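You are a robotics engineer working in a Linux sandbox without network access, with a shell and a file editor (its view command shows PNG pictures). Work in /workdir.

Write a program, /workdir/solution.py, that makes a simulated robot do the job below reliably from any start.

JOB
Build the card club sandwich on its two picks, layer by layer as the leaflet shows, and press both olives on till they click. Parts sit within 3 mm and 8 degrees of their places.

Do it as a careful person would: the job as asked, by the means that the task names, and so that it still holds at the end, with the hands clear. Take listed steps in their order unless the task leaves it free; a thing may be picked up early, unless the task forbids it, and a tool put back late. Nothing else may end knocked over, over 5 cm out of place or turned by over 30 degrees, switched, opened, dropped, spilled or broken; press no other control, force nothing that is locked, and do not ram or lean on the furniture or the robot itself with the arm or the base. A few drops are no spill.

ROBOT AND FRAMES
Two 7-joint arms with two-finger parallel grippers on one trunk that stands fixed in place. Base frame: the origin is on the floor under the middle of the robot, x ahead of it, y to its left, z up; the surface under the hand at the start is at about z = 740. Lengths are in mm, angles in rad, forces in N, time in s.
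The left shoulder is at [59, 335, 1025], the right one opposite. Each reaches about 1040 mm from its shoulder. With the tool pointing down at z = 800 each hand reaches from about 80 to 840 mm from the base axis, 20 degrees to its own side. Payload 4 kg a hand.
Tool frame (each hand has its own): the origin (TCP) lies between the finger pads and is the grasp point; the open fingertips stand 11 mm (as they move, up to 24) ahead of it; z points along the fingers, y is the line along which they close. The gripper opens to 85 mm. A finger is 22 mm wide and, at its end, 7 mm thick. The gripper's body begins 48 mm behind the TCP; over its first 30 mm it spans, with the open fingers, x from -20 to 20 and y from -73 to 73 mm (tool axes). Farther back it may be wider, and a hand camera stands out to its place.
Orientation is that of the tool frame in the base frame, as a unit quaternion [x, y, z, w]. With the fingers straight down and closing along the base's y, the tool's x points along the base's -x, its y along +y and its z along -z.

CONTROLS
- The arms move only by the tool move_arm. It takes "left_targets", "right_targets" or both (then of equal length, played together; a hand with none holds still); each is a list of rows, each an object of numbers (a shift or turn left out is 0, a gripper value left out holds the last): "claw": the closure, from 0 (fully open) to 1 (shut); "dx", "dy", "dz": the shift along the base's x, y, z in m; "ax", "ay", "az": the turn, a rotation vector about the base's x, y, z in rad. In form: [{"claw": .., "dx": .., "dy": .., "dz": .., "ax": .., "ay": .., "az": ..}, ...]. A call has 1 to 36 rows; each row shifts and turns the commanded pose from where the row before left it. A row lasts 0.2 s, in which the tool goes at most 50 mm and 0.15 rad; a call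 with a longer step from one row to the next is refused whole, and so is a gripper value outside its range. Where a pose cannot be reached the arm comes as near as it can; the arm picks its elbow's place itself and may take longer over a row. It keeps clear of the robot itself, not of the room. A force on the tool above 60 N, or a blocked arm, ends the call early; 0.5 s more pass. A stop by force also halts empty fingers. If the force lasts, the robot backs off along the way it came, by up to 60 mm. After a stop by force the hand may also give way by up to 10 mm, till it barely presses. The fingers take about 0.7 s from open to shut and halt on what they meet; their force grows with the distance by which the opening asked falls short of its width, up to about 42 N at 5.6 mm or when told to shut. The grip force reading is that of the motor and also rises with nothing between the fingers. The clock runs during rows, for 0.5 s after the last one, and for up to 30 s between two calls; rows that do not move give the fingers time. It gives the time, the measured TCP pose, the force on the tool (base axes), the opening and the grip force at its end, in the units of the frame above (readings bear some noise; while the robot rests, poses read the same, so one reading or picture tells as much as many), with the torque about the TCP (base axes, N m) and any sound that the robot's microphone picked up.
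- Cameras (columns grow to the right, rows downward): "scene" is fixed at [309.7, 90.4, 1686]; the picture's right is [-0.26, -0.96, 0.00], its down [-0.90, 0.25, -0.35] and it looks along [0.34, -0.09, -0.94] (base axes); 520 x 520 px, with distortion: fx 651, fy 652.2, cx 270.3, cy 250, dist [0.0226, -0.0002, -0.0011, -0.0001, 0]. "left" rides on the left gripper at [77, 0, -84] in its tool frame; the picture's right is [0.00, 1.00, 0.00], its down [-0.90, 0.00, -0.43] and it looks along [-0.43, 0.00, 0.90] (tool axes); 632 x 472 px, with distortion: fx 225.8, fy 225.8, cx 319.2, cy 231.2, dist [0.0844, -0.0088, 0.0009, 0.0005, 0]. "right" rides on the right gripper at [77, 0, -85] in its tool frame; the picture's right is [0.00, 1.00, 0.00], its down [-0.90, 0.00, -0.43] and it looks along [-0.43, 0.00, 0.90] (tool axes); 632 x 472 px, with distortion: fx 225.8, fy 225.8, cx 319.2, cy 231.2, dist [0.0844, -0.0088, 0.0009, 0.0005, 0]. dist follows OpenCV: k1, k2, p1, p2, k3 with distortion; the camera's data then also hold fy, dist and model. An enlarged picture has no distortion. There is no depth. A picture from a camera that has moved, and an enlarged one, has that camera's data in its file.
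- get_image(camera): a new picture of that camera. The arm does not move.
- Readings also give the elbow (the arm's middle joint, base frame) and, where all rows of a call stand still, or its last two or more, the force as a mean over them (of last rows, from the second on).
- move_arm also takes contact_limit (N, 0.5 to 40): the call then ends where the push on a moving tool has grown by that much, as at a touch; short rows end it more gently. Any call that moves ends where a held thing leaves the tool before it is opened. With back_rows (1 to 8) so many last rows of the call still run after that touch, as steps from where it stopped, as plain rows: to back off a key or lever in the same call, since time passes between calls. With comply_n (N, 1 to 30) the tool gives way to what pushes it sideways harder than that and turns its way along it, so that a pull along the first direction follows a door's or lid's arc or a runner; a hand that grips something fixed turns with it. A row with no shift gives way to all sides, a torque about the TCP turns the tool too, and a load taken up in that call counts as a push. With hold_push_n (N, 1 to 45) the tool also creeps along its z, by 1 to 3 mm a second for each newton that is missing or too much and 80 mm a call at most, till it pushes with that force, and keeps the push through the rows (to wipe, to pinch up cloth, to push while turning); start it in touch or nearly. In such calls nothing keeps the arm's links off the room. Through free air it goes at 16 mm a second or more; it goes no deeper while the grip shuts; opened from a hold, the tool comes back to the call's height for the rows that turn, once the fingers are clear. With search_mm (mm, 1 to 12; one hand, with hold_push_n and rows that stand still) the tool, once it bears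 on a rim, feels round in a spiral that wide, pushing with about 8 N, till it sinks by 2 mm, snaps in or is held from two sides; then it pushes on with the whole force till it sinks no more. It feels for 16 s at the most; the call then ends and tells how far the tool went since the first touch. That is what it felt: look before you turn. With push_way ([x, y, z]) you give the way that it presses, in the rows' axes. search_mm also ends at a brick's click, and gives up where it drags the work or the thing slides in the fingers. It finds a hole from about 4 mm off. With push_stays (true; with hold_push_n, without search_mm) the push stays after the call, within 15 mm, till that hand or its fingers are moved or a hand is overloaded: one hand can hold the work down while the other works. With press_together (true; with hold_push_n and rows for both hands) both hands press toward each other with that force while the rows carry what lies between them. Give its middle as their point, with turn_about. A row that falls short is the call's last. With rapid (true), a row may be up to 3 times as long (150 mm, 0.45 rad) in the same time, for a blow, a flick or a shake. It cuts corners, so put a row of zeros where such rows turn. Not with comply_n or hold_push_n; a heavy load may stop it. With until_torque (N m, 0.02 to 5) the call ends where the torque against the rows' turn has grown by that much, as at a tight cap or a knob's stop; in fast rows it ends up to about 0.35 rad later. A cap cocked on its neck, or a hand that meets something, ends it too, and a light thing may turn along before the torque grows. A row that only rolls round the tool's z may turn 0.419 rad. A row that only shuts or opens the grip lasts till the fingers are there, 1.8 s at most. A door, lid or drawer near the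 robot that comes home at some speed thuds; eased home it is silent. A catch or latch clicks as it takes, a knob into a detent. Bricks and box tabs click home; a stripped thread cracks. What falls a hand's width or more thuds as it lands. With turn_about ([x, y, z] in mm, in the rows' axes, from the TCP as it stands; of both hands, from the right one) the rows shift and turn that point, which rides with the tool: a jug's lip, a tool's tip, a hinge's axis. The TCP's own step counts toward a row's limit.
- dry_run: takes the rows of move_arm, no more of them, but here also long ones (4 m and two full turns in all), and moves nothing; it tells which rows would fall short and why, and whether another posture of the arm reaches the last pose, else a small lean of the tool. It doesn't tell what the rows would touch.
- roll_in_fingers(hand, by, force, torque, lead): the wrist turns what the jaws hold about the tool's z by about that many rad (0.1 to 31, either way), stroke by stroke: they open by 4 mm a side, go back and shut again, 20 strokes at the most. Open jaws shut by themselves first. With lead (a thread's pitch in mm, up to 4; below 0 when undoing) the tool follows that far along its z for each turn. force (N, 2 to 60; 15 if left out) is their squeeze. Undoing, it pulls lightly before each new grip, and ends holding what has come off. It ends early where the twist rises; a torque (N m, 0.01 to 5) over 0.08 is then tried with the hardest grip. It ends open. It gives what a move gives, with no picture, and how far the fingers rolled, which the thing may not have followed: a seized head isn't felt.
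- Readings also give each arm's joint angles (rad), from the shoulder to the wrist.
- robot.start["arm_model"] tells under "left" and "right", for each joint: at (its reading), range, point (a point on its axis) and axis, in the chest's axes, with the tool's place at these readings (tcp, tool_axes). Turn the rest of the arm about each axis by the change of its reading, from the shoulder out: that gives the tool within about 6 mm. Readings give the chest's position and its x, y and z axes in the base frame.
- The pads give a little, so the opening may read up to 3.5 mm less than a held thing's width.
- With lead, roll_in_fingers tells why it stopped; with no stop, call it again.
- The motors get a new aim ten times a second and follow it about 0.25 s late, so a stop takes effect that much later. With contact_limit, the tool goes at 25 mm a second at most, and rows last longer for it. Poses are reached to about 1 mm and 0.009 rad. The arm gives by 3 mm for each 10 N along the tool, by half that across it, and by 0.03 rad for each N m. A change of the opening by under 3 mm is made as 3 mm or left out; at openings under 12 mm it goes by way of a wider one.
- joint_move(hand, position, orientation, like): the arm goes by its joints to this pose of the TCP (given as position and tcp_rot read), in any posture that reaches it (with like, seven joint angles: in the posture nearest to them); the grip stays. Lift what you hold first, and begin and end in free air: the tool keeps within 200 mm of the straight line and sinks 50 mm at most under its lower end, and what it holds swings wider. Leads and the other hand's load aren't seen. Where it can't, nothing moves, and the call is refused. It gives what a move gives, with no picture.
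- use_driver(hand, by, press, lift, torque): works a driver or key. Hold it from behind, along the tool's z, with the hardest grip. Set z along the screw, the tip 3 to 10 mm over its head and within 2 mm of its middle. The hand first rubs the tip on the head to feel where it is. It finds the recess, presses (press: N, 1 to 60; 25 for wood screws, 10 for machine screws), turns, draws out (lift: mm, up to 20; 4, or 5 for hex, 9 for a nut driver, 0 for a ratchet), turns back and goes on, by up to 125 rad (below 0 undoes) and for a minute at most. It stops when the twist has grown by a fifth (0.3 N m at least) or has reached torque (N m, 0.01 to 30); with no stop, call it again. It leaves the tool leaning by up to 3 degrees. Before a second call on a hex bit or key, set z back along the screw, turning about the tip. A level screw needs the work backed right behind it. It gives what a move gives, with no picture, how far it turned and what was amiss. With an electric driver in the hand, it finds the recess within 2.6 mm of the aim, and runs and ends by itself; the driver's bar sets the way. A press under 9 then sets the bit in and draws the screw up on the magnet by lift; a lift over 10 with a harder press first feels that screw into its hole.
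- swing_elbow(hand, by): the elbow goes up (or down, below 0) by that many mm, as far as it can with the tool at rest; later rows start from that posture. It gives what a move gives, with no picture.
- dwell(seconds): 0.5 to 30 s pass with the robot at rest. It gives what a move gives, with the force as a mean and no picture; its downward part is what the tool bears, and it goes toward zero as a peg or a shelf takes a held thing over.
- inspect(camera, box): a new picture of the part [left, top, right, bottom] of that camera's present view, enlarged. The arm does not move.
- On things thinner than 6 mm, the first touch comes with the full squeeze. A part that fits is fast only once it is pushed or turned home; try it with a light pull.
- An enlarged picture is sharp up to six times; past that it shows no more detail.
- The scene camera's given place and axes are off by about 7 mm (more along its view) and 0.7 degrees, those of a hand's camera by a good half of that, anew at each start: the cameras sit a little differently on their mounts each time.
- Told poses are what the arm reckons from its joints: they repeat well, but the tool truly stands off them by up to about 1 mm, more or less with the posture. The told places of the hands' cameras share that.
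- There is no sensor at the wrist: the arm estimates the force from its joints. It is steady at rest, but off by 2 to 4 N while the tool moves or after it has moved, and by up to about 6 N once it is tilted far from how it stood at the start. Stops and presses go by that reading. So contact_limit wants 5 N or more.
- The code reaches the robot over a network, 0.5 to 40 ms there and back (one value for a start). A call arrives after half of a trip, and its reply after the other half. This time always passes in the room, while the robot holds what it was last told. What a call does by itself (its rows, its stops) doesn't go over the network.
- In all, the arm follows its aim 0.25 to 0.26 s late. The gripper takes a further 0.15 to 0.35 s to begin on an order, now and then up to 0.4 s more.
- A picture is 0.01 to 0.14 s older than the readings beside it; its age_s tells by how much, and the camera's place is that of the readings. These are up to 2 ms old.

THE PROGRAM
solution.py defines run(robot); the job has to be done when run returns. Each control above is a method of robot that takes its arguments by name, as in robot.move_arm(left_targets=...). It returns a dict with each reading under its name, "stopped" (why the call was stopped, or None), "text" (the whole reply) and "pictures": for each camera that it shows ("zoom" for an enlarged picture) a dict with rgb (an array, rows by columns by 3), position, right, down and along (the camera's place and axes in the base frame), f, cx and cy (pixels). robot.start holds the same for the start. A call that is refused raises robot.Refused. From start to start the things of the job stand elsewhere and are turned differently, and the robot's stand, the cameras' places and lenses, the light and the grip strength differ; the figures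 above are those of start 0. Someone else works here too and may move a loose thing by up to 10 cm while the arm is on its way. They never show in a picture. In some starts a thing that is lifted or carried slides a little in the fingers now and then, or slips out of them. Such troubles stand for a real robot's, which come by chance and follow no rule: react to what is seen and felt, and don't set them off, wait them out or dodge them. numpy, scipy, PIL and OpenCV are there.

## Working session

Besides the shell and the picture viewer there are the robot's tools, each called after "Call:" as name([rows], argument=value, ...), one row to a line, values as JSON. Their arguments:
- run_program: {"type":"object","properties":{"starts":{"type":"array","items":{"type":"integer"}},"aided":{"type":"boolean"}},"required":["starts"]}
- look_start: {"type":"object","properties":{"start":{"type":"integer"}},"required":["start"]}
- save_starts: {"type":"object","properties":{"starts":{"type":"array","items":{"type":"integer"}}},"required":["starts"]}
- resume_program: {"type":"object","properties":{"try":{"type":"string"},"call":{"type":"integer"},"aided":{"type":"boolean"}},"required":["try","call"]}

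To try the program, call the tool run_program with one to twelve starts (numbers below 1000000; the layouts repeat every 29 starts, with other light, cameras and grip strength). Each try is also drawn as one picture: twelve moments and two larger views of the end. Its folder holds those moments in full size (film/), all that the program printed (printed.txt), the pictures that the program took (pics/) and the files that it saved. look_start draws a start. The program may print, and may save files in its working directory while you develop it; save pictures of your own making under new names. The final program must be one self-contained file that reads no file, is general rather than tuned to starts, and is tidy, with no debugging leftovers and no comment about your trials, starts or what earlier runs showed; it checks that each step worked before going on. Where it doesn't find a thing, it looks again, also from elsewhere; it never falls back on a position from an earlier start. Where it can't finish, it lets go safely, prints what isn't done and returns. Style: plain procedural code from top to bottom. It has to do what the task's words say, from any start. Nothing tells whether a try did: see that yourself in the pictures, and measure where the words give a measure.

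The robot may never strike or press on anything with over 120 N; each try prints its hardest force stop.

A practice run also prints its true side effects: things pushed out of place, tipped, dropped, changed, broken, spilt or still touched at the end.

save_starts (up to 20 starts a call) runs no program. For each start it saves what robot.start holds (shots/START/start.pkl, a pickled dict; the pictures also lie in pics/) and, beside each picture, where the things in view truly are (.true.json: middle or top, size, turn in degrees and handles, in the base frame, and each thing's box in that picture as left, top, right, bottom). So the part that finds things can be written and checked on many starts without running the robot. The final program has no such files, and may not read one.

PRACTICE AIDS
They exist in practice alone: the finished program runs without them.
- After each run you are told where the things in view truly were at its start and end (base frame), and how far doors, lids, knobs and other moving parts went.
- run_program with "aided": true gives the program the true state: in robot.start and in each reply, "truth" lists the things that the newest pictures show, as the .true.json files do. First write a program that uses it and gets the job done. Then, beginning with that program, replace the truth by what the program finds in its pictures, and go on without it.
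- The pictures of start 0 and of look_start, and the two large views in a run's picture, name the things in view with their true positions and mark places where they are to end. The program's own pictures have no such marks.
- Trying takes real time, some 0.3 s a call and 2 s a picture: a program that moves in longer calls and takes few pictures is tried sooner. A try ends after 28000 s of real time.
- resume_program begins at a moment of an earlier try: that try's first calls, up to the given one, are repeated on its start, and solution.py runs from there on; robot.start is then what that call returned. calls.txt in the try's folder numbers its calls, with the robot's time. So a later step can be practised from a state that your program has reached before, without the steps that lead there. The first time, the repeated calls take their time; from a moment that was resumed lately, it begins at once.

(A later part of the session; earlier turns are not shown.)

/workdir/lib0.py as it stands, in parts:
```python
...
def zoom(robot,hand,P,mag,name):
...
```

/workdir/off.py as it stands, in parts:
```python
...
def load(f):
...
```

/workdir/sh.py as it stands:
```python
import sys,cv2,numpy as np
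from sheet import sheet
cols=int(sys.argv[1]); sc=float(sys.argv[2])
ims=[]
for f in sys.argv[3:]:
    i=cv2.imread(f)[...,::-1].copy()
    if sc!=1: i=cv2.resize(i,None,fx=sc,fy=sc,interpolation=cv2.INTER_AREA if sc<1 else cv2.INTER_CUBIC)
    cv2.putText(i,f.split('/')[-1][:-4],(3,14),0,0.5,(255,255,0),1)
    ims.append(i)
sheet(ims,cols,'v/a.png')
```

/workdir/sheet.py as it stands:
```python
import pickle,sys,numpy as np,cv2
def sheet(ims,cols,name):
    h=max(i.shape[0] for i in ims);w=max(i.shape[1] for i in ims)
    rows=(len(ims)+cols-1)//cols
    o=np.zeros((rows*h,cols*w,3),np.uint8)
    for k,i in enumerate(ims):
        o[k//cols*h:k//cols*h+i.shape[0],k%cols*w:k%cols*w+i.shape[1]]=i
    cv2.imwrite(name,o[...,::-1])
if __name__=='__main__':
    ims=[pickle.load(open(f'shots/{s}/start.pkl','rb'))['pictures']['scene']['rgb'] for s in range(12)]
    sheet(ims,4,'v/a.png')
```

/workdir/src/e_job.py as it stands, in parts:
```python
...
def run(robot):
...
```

Call:
run_program(starts=[880731,346873,416178,699895,425796,880178,15196,289302,162351,518626,118477,704019], aided=false)

```text
start 880731: the program ran to its end; ended at 489 s after 277 calls; force stops 0; side effects: none; picture: runs/040_start880731/film.png
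truly, at the start (base frame, mm): sandwich board with two picks middle [677.0, 16.0, 788.0], turned -63.0 degrees; card lettuce leaf middle [756.0, -232.0, 755.0], turned -82.0 degrees; card tomato round middle [649.0, 168.0, 756.0], turned -102.0 degrees; card onion round middle [650.0, -132.0, 755.0], turned -75.0 degrees; pale card toast middle [753.0, 268.0, 757.0], turned -96.0 degrees; thick card ham middle [651.0, -232.0, 755.0], turned -80.0 degrees; thick card cheese middle [754.0, 168.0, 755.0], turned -104.0 degrees; seeded card toast middle [648.0, 268.0, 757.0], turned -85.0 degrees; wooden olive middle [796.0, -24.0, 754.0], turned -25.0 degrees; wooden olive middle [737.0, -172.0, 754.0], turned 99.0 degrees; sandwich project tray middle [695.0, 18.0, 748.0], turned -90.0 degrees
truly, at the end (base frame, mm): sandwich board with two picks middle [676.0, 16.0, 788.0], turned -63.0 degrees; card lettuce leaf middle [676.0, 16.0, 774.0], turned -63.0 degrees; card tomato round middle [676.0, 16.0, 780.0], turned -63.0 degrees; card onion round middle [676.0, 16.0, 785.0], turned -63.0 degrees; pale card toast middle [676.0, 15.0, 792.0], turned -64.0 degrees; thick card ham middle [676.0, 16.0, 799.0], turned -62.0 degrees; thick card cheese middle [676.0, 16.0, 804.0], turned -63.0 degrees; seeded card toast middle [676.0, 16.0, 811.0], turned -64.0 degrees; wooden olive middle [670.0, 28.0, 830.0], turned 131.0 degrees; wooden olive middle [683.0, 3.0, 830.0], turned -96.0 degrees
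The sandwich is built and both olives have clicked.

start 346873: the program ran to its end; ended at 541 s after 282 calls; force stops 0; side effects: none; picture: runs/040_start346873/film.png
truly, at the start (base frame, mm): sandwich board with two picks middle [663.0, -146.0, 788.0], turned 132.0 degrees; card lettuce leaf middle [705.0, -390.0, 755.0], turned -82.0 degrees; card tomato round middle [600.0, 10.0, 756.0], turned -102.0 degrees; card onion round middle [600.0, -290.0, 755.0], turned -75.0 degrees; pale card toast middle [705.0, 110.0, 757.0], turned -96.0 degrees; thick card ham middle [600.0, -390.0, 755.0], turned -80.0 degrees; thick card cheese middle [705.0, 10.0, 755.0], turned -104.0 degrees; seeded card toast middle [600.0, 110.0, 757.0], turned -85.0 degrees; wooden olive middle [726.0, -306.0, 754.0], turned 0.0 degrees; wooden olive middle [765.0, -324.0, 754.0], turned 135.0 degrees; sandwich project tray middle [645.0, -140.0, 748.0], turned -90.0 degrees
truly, at the end (base frame, mm): sandwich board with two picks middle [663.0, -144.0, 788.0], turned 132.0 degrees; card lettuce leaf middle [662.0, -144.0, 774.0], turned 132.0 degrees; card tomato round middle [662.0, -144.0, 780.0], turned 132.0 degrees; card onion round middle [663.0, -144.0, 785.0], turned 133.0 degrees; pale card toast middle [664.0, -144.0, 792.0], turned 132.0 degrees; thick card ham middle [663.0, -144.0, 799.0], turned 132.0 degrees; thick card cheese middle [663.0, -144.0, 804.0], turned 132.0 degrees; seeded card toast middle [663.0, -144.0, 811.0], turned 133.0 degrees; wooden olive middle [672.0, -155.0, 830.0], turned -68.0 degrees; wooden olive middle [653.0, -134.0, 830.0], turned 169.0 degrees
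The sandwich is built and both olives have clicked.

start 416178: the program ran to its end; ended at 495 s after 284 calls; force stops 0; side effects: none; picture: runs/040_start416178/film.png
truly, at the start (base frame, mm): sandwich board with two picks middle [645.0, -40.0, 788.0], turned -90.0 degrees; card lettuce leaf middle [705.0, -290.0, 755.0], turned -82.0 degrees; card tomato round middle [600.0, 110.0, 756.0], turned -102.0 degrees; card onion round middle [600.0, -190.0, 755.0], turned -75.0 degrees; pale card toast middle [705.0, 210.0, 757.0], turned -96.0 degrees; thick card ham middle [600.0, -290.0, 755.0], turned -80.0 degrees; thick card cheese middle [705.0, 110.0, 755.0], turned -104.0 degrees; seeded card toast middle [600.0, 210.0, 757.0], turned -85.0 degrees; wooden olive middle [673.0, -162.0, 754.0], turned -117.0 degrees; wooden olive middle [801.0, -193.0, 749.0], turned -97.0 degrees; sandwich project tray middle [645.0, -40.0, 748.0], turned -90.0 degrees
truly, at the end (base frame, mm): sandwich board with two picks middle [645.0, -38.0, 788.0], turned -90.0 degrees; card lettuce leaf middle [645.0, -38.0, 774.0], turned -90.0 degrees; card tomato round middle [645.0, -38.0, 780.0], turned -90.0 degrees; card onion round middle [645.0, -38.0, 785.0], turned -90.0 degrees; pale card toast middle [644.0, -39.0, 792.0], turned -90.0 degrees; thick card ham middle [645.0, -38.0, 799.0], turned -91.0 degrees; thick card cheese middle [645.0, -39.0, 804.0], turned -91.0 degrees; seeded card toast middle [645.0, -38.0, 811.0], turned -91.0 degrees; wooden olive middle [645.0, -24.0, 830.0], turned 150.0 degrees; wooden olive middle [645.0, -52.0, 830.0], turned -92.0 degrees
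The sandwich is built and both olives have clicked.

start 699895: the program ran to its end; ended at 533 s after 276 calls; force stops 0; side effects: none; picture: runs/040_start699895/film.png
truly, at the start (base frame, mm): sandwich board with two picks middle [674.0, 5.0, 788.0], turned 77.0 degrees; card lettuce leaf middle [705.0, -240.0, 755.0], turned -82.0 degrees; card tomato round middle [600.0, 160.0, 756.0], turned -102.0 degrees; card onion round middle [600.0, -140.0, 755.0], turned -75.0 degrees; pale card toast middle [705.0, 260.0, 757.0], turned -96.0 degrees; thick card ham middle [600.0, -240.0, 755.0], turned -80.0 degrees; thick card cheese middle [705.0, 160.0, 755.0], turned -104.0 degrees; seeded card toast middle [600.0, 260.0, 757.0], turned -85.0 degrees; wooden olive middle [803.0, -76.0, 749.0], turned 75.0 degrees; wooden olive middle [710.0, -170.0, 757.0], turned 90.0 degrees; sandwich project tray middle [645.0, 10.0, 748.0], turned -90.0 degrees
truly, at the end (base frame, mm): sandwich board with two picks middle [675.0, 4.0, 788.0], turned 77.0 degrees; card lettuce leaf middle [675.0, 4.0, 774.0], turned 76.0 degrees; card tomato round middle [675.0, 4.0, 780.0], turned 76.0 degrees; card onion round middle [675.0, 4.0, 785.0], turned 77.0 degrees; pale card toast middle [675.0, 3.0, 792.0], turned 78.0 degrees; thick card ham middle [675.0, 4.0, 799.0], turned 78.0 degrees; thick card cheese middle [675.0, 3.0, 804.0], turned 76.0 degrees; seeded card toast middle [675.0, 4.0, 811.0], turned 76.0 degrees; wooden olive middle [672.0, -10.0, 830.0], turned 66.0 degrees; wooden olive middle [678.0, 17.0, 830.0], turned 121.0 degrees
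The sandwich is built and both olives have clicked.

start 425796: the program ran to its end; ended at 573 s after 300 calls; force stops 0; side effects: none; picture: runs/040_start425796/film.png
truly, at the start (base frame, mm): sandwich board with two picks middle [671.0, -30.0, 788.0], turned 176.0 degrees; card lettuce leaf middle [705.0, -290.0, 755.0], turned -82.0 degrees; card tomato round middle [600.0, 110.0, 756.0], turned -102.0 degrees; card onion round middle [600.0, -190.0, 755.0], turned -75.0 degrees; pale card toast middle [705.0, 210.0, 757.0], turned -96.0 degrees; thick card ham middle [600.0, -290.0, 755.0], turned -80.0 degrees; thick card cheese middle [705.0, 110.0, 755.0], turned -104.0 degrees; seeded card toast middle [600.0, 210.0, 757.0], turned -85.0 degrees; wooden olive middle [804.0, -150.0, 749.0], turned 32.0 degrees; wooden olive middle [806.0, -246.0, 749.0], turned -56.0 degrees; sandwich project tray middle [645.0, -40.0, 748.0], turned -90.0 degrees
truly, at the end (base frame, mm): sandwich board with two picks middle [671.0, -30.0, 788.0], turned 176.0 degrees; card lettuce leaf middle [671.0, -29.0, 774.0], turned 176.0 degrees; card tomato round middle [671.0, -30.0, 780.0], turned 177.0 degrees; card onion round middle [672.0, -30.0, 785.0], turned 177.0 degrees; pale card toast middle [671.0, -29.0, 792.0], turned 176.0 degrees; thick card ham middle [671.0, -29.0, 799.0], turned 176.0 degrees; thick card cheese middle [672.0, -30.0, 804.0], turned 176.0 degrees; seeded card toast middle [671.0, -30.0, 811.0], turned 176.0 degrees; wooden olive middle [657.0, -29.0, 830.0], turned 160.0 degrees; wooden olive middle [685.0, -31.0, 830.0], turned -168.0 degrees
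The sandwich is built and both olives have clicked.

start 880178: the program ran to its end; ended at 524 s after 297 calls; force stops 0; side effects: none; picture: runs/040_start880178/film.png
truly, at the start (base frame, mm): sandwich board with two picks middle [645.0, -40.0, 788.0], turned -90.0 degrees; card lettuce leaf middle [705.0, -290.0, 755.0], turned -82.0 degrees; card tomato round middle [600.0, 110.0, 756.0], turned -102.0 degrees; card onion round middle [600.0, -190.0, 755.0], turned -75.0 degrees; pale card toast middle [705.0, 210.0, 757.0], turned -96.0 degrees; thick card ham middle [600.0, -290.0, 755.0], turned -80.0 degrees; thick card cheese middle [705.0, 110.0, 755.0], turned -104.0 degrees; seeded card toast middle [600.0, 210.0, 757.0], turned -85.0 degrees; wooden olive middle [673.0, -162.0, 754.0], turned -117.0 degrees; wooden olive middle [801.0, -193.0, 749.0], turned -97.0 degrees; sandwich project tray middle [645.0, -40.0, 748.0], turned -90.0 degrees
truly, at the end (base frame, mm): sandwich board with two picks middle [646.0, -39.0, 788.0], turned -89.0 degrees; card lettuce leaf middle [646.0, -39.0, 774.0], turned -90.0 degrees; card tomato round middle [646.0, -39.0, 780.0], turned -90.0 degrees; card onion round middle [646.0, -39.0, 785.0], turned -90.0 degrees; pale card toast middle [646.0, -39.0, 792.0], turned -90.0 degrees; thick card ham middle [646.0, -39.0, 799.0], turned -90.0 degrees; thick card cheese middle [646.0, -39.0, 804.0], turned -89.0 degrees; seeded card toast middle [645.0, -39.0, 811.0], turned -89.0 degrees; wooden olive middle [645.0, -25.0, 830.0], turned 14.0 degrees; wooden olive middle [646.0, -53.0, 830.0], turned -60.0 degrees
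The sandwich is built and both olives have clicked.

start 15196: the program ran to its end; ended at 473 s after 273 calls; force stops 0; side effects: none; picture: runs/040_start15196/film.png
truly, at the start (base frame, mm): sandwich board with two picks middle [683.0, -49.0, 788.0], turned -147.0 degrees; card lettuce leaf middle [705.0, -290.0, 755.0], turned -82.0 degrees; card tomato round middle [600.0, 110.0, 756.0], turned -102.0 degrees; card onion round middle [600.0, -190.0, 755.0], turned -75.0 degrees; pale card toast middle [705.0, 210.0, 757.0], turned -96.0 degrees; thick card ham middle [600.0, -290.0, 755.0], turned -80.0 degrees; thick card cheese middle [705.0, 110.0, 755.0], turned -104.0 degrees; seeded card toast middle [600.0, 210.0, 757.0], turned -85.0 degrees; wooden olive middle [710.0, -165.0, 757.0], turned 90.0 degrees; wooden olive middle [803.0, -197.0, 749.0], turned -150.0 degrees; sandwich project tray middle [645.0, -40.0, 748.0], turned -90.0 degrees
truly, at the end (base frame, mm): sandwich board with two picks middle [682.0, -50.0, 788.0], turned -147.0 degrees; card lettuce leaf middle [682.0, -50.0, 774.0], turned -147.0 degrees; card tomato round middle [682.0, -51.0, 780.0], turned -147.0 degrees; card onion round middle [682.0, -50.0, 785.0], turned -147.0 degrees; pale card toast middle [682.0, -50.0, 792.0], turned -146.0 degrees; thick card ham middle [682.0, -50.0, 799.0], turned -147.0 degrees; thick card cheese middle [682.0, -50.0, 804.0], turned -147.0 degrees; seeded card toast middle [682.0, -50.0, 811.0], turned -147.0 degrees; wooden olive middle [671.0, -58.0, 830.0], turned 106.0 degrees; wooden olive middle [694.0, -42.0, 830.0], turned 76.0 degrees
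The sandwich is built and both olives have clicked.

start 289302: the program ran to its end; ended at 482 s after 261 calls; force stops 0; side effects: none; picture: runs/040_start289302/film.png
truly, at the start (base frame, mm): sandwich board with two picks middle [648.0, -160.0, 788.0], turned 164.0 degrees; card lettuce leaf middle [705.0, -390.0, 755.0], turned -82.0 degrees; card tomato round middle [600.0, 10.0, 756.0], turned -102.0 degrees; card onion round middle [600.0, -290.0, 755.0], turned -75.0 degrees; pale card toast middle [705.0, 110.0, 757.0], turned -96.0 degrees; thick card ham middle [600.0, -390.0, 755.0], turned -80.0 degrees; thick card cheese middle [705.0, 10.0, 755.0], turned -104.0 degrees; seeded card toast middle [600.0, 110.0, 757.0], turned -85.0 degrees; wooden olive middle [761.0, -216.0, 754.0], turned 171.0 degrees; wooden olive middle [746.0, -328.0, 754.0], turned 150.0 degrees; sandwich project tray middle [645.0, -140.0, 748.0], turned -90.0 degrees
truly, at the end (base frame, mm): sandwich board with two picks middle [648.0, -159.0, 788.0], turned 164.0 degrees; card lettuce leaf middle [648.0, -159.0, 774.0], turned 164.0 degrees; card tomato round middle [648.0, -160.0, 780.0], turned 164.0 degrees; card onion round middle [648.0, -160.0, 785.0], turned 164.0 degrees; pale card toast middle [648.0, -159.0, 792.0], turned 164.0 degrees; thick card ham middle [648.0, -160.0, 799.0], turned 165.0 degrees; thick card cheese middle [648.0, -160.0, 804.0], turned 165.0 degrees; seeded card toast middle [648.0, -159.0, 811.0], turned 164.0 degrees; wooden olive middle [662.0, -163.0, 830.0], turned -60.0 degrees; wooden olive middle [635.0, -155.0, 830.0], turned 148.0 degrees
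The sandwich is built and both olives have clicked.

start 162351: the program ran to its end; ended at 544 s after 277 calls; force stops 0; side effects: none; picture: runs/040_start162351/film.png
truly, at the start (base frame, mm): sandwich board with two picks middle [674.0, 5.0, 788.0], turned 77.0 degrees; card lettuce leaf middle [705.0, -240.0, 755.0], turned -82.0 degrees; card tomato round middle [600.0, 160.0, 756.0], turned -102.0 degrees; card onion round middle [600.0, -140.0, 755.0], turned -75.0 degrees; pale card toast middle [705.0, 260.0, 757.0], turned -96.0 degrees; thick card ham middle [600.0, -240.0, 755.0], turned -80.0 degrees; thick card cheese middle [705.0, 160.0, 755.0], turned -104.0 degrees; seeded card toast middle [600.0, 260.0, 757.0], turned -85.0 degrees; wooden olive middle [803.0, -77.0, 749.0], turned 75.0 degrees; wooden olive middle [710.0, -170.0, 757.0], turned 90.0 degrees; sandwich project tray middle [645.0, 10.0, 748.0], turned -90.0 degrees
truly, at the end (base frame, mm): sandwich board with two picks middle [673.0, 4.0, 788.0], turned 77.0 degrees; card lettuce leaf middle [673.0, 4.0, 774.0], turned 76.0 degrees; card tomato round middle [673.0, 4.0, 780.0], turned 76.0 degrees; card onion round middle [673.0, 5.0, 785.0], turned 76.0 degrees; pale card toast middle [673.0, 5.0, 792.0], turned 77.0 degrees; thick card ham middle [673.0, 4.0, 799.0], turned 76.0 degrees; thick card cheese middle [672.0, 4.0, 804.0], turned 77.0 degrees; seeded card toast middle [673.0, 4.0, 811.0], turned 77.0 degrees; wooden olive middle [670.0, -9.0, 830.0], turned 65.0 degrees; wooden olive middle [676.0, 18.0, 830.0], turned 120.0 degrees
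The sandwich is built and both olives have clicked.

start 518626: the program ran to its end; ended at 492 s after 287 calls; force stops 0; side effects: none; picture: runs/040_start518626/film.png
truly, at the start (base frame, mm): sandwich board with two picks middle [695.0, 60.0, 788.0], turned -90.0 degrees; card lettuce leaf middle [755.0, -190.0, 755.0], turned -82.0 degrees; card tomato round middle [650.0, 210.0, 756.0], turned -102.0 degrees; card onion round middle [650.0, -90.0, 755.0], turned -75.0 degrees; pale card toast middle [755.0, 310.0, 757.0], turned -96.0 degrees; thick card ham middle [650.0, -190.0, 755.0], turned -80.0 degrees; thick card cheese middle [755.0, 210.0, 755.0], turned -104.0 degrees; seeded card toast middle [650.0, 310.0, 757.0], turned -85.0 degrees; wooden olive middle [799.0, -32.0, 754.0], turned -55.0 degrees; wooden olive middle [718.0, -93.0, 754.0], turned 105.0 degrees; sandwich project tray middle [695.0, 60.0, 748.0], turned -90.0 degrees
truly, at the end (base frame, mm): sandwich board with two picks middle [696.0, 59.0, 788.0], turned -90.0 degrees; card lettuce leaf middle [696.0, 59.0, 774.0], turned -90.0 degrees; card tomato round middle [696.0, 60.0, 780.0], turned -90.0 degrees; card onion round middle [696.0, 59.0, 785.0], turned -91.0 degrees; pale card toast middle [696.0, 59.0, 792.0], turned -90.0 degrees; thick card ham middle [696.0, 59.0, 799.0], turned -90.0 degrees; thick card cheese middle [696.0, 59.0, 804.0], turned -89.0 degrees; seeded card toast middle [696.0, 59.0, 811.0], turned -90.0 degrees; wooden olive middle [696.0, 45.0, 830.0], turned 75.0 degrees; wooden olive middle [696.0, 73.0, 830.0], turned 108.0 degrees
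The sandwich is built and both olives have clicked.

start 118477: the program ran to its end; ended at 529 s after 277 calls; force stops 0; side effects: none; picture: runs/040_start118477/film.png
truly, at the start (base frame, mm): sandwich board with two picks middle [624.0, -22.0, 788.0], turned 89.0 degrees; card lettuce leaf middle [705.0, -290.0, 755.0], turned -82.0 degrees; card tomato round middle [600.0, 110.0, 756.0], turned -102.0 degrees; card onion round middle [600.0, -190.0, 755.0], turned -75.0 degrees; pale card toast middle [705.0, 210.0, 757.0], turned -96.0 degrees; thick card ham middle [600.0, -290.0, 755.0], turned -80.0 degrees; thick card cheese middle [705.0, 110.0, 755.0], turned -104.0 degrees; seeded card toast middle [600.0, 210.0, 757.0], turned -85.0 degrees; wooden olive middle [803.0, -163.0, 749.0], turned 169.0 degrees; wooden olive middle [743.0, -160.0, 754.0], turned 62.0 degrees; sandwich project tray middle [645.0, -40.0, 748.0], turned -90.0 degrees
truly, at the end (base frame, mm): sandwich board with two picks middle [625.0, -23.0, 788.0], turned 90.0 degrees; card lettuce leaf middle [625.0, -23.0, 774.0], turned 89.0 degrees; card tomato round middle [626.0, -23.0, 780.0], turned 91.0 degrees; card onion round middle [626.0, -23.0, 785.0], turned 90.0 degrees; pale card toast middle [626.0, -23.0, 792.0], turned 90.0 degrees; thick card ham middle [625.0, -23.0, 799.0], turned 90.0 degrees; thick card cheese middle [625.0, -23.0, 804.0], turned 90.0 degrees; seeded card toast middle [626.0, -23.0, 811.0], turned 90.0 degrees; wooden olive middle [625.0, -9.0, 830.0], turned -80.0 degrees; wooden olive middle [625.0, -37.0, 830.0], turned -85.0 degrees
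The sandwich is built and both olives have clicked.

start 704019: the program ran to its end; ended at 474 s after 278 calls; force stops 0; side effects: none; picture: runs/040_start704019/film.png
truly, at the start (base frame, mm): sandwich board with two picks middle [695.0, 5.0, 788.0], turned -91.0 degrees; card lettuce leaf middle [751.0, -245.0, 755.0], turned -83.0 degrees; card tomato round middle [652.0, 156.0, 756.0], turned -103.0 degrees; card onion round middle [648.0, -144.0, 755.0], turned -76.0 degrees; pale card toast middle [759.0, 255.0, 757.0], turned -97.0 degrees; thick card ham middle [646.0, -244.0, 755.0], turned -81.0 degrees; thick card cheese middle [757.0, 155.0, 755.0], turned -105.0 degrees; seeded card toast middle [654.0, 256.0, 757.0], turned -86.0 degrees; wooden olive middle [792.0, -99.0, 754.0], turned 73.0 degrees; wooden olive middle [713.0, -164.0, 754.0], turned -178.0 degrees; sandwich project tray middle [695.0, 5.0, 748.0], turned -91.0 degrees
truly, at the end (base frame, mm): sandwich board with two picks middle [696.0, 6.0, 788.0], turned -91.0 degrees; card lettuce leaf middle [696.0, 6.0, 774.0], turned -91.0 degrees; card tomato round middle [696.0, 5.0, 780.0], turned -93.0 degrees; card onion round middle [696.0, 6.0, 785.0], turned -91.0 degrees; pale card toast middle [696.0, 6.0, 792.0], turned -91.0 degrees; thick card ham middle [696.0, 6.0, 799.0], turned -91.0 degrees; thick card cheese middle [696.0, 6.0, 804.0], turned -91.0 degrees; seeded card toast middle [696.0, 6.0, 811.0], turned -91.0 degrees; wooden olive middle [695.0, -8.0, 830.0], turned -75.0 degrees; wooden olive middle [696.0, 20.0, 830.0], turned -106.0 degrees
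The sandwich is built and both olives have clicked.
```

```bash
cd /workdir && cmp solution.py final_040.py && cmp solution.py runs/040_start15196/solution.py && python3 - <<'EOF'
import glob,json,numpy as np
for d in sorted(glob.glob('runs/040_*')):
    s=''
    for f in sorted(glob.glob(d+'/pics/*zoom.json')):
        j=json.load(open(f)); s+='S' if j['position'][2]>1100 and j['along'][2]<-0.99 else '.'
    print(d[9:].ljust(13),s)
EOF
ls runs/040_start15196/film | tail -4; python3 - <<'EOF'
import cv2,glob,numpy as np
ims=[]
for d in sorted(glob.glob('/workdir/runs/040_*')):
    f=sorted(x for x in glob.glob(d+'/film/*') if x.endswith(('png','jpg')))
    i=cv2.imread(d+'/film.png')[400:600,1020:1220]
    ims.append(cv2.resize(i,None,fx=1.5,fy=1.5,interpolation=cv2.INTER_CUBIC))
cv2.imwrite('/workdir/v/a.png',np.vstack([np.hstack(ims[k:k+4]) for k in (0,4,8)]))
EOF
```

```text
start118477   SS.....SS.....SSSSSSSSSSS..........................................................
start15196    SS.....SS.....SSSSSSSSSSS..........................................................
start162351   SS.....SS.....SSSSSSSSSSS..........................................................
start289302   SS.....SS.....SSSSSSSSSSS........................................................
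start346873   SS.....SS.....SSSSSSSSSSS...........................................................
start416178   SS.....SS.....SSSSSSSSSSS..........................................................
start425796   SS.....SS.....SSSSSSSSSSS............................................................
start518626   SS.....SS.....SSSSSSSSSSS.......................................................SS.....
start699895   SS.....SS.....SSSSSSSSSSS..........................................................
start704019   SS.....SS.....SSSSSSSSSSS..........................................................
start880178   SS.....SS.....SSSSSSSSSSS...........................................SSSS................
start880731   SS.....SS.....SSSSSSSSSSSS..........................................................
08_264s.png
09_330s.png
10_391s.png
11_473s.png
```

View /workdir/v/a.png

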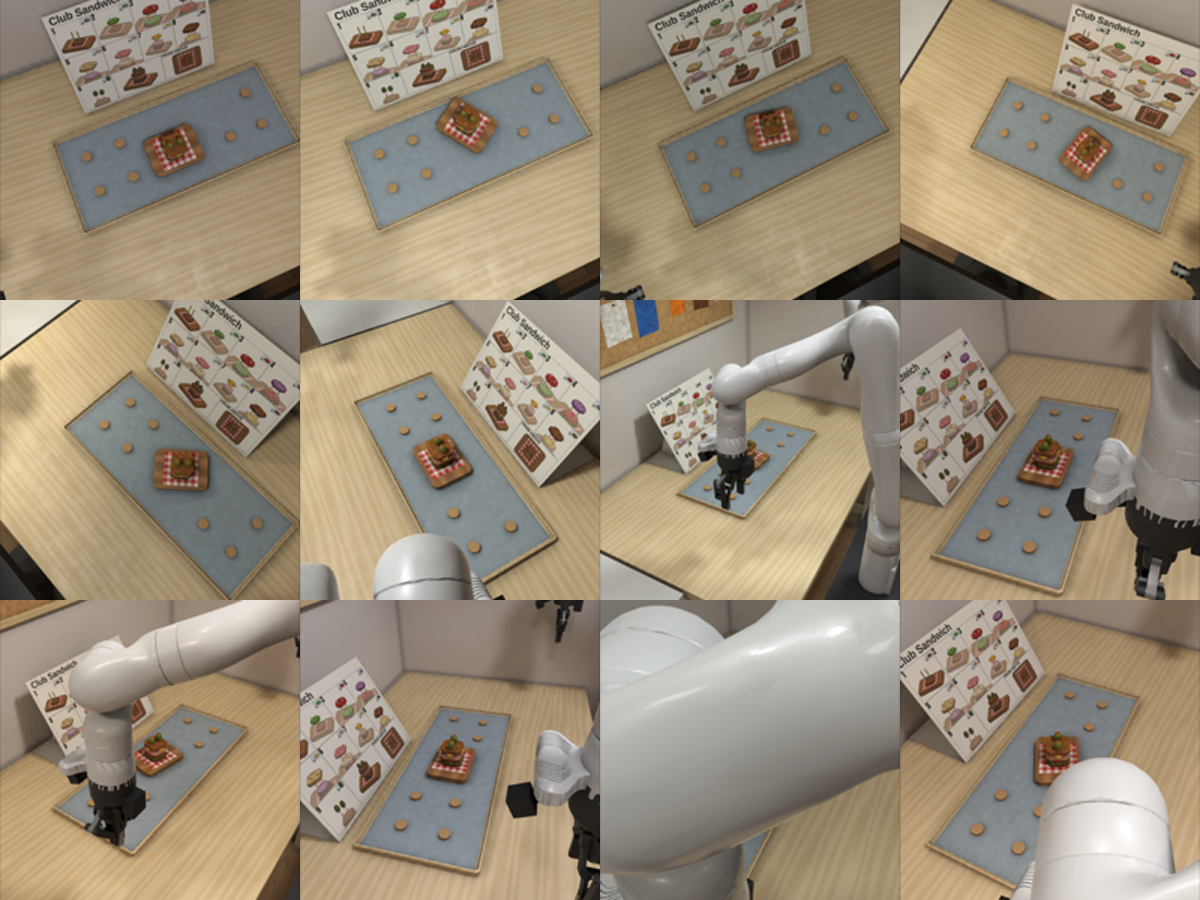

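```bash
cd /workdir && python3 - <<'EOF'
import glob,json,subprocess
fs=[]
for s,pre,post in (('518626',4,3),('880178',3,5)):
    L=sorted(glob.glob('runs/040_start%s/pics/*zoom.json'%s))
    S=[i for i,f in enumerate(L) if i>30 and json.load(open(f))['position'][2]>1100]
    sel=list(range(S[0]-pre,S[0]+post+1))
    fs+=[L[i].replace('.json','.png') for i in sel][:8]
subprocess.run(['python3','sh.py','4','0.4']+fs)
EOF
```

```text
(no output)
```

View /workdir/v/a.png

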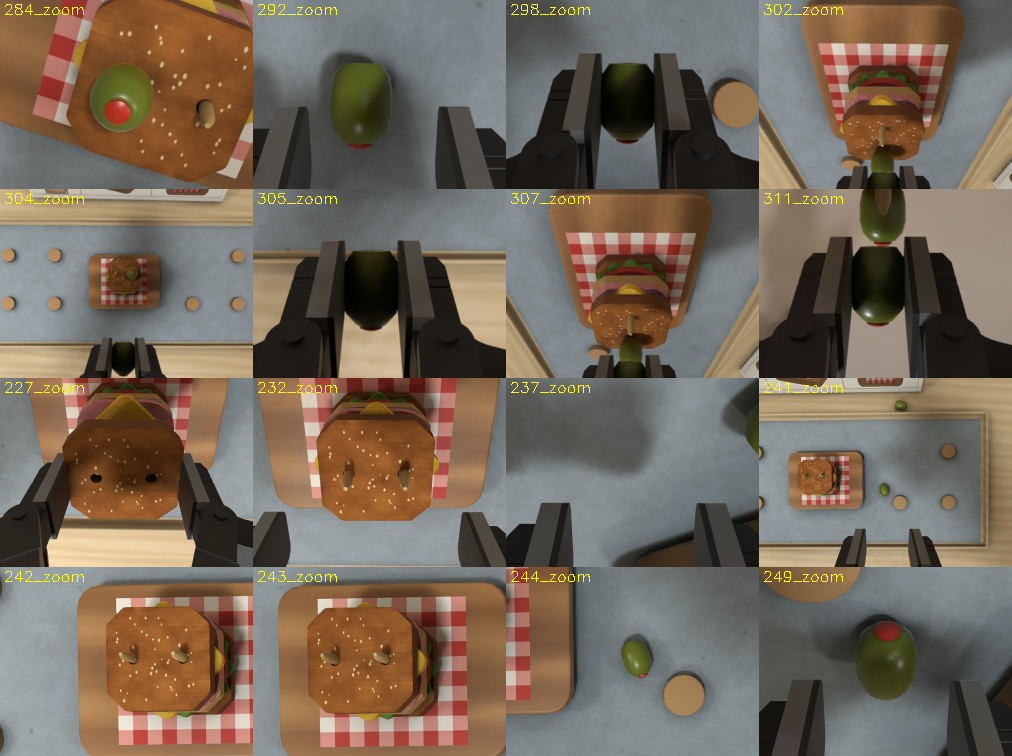

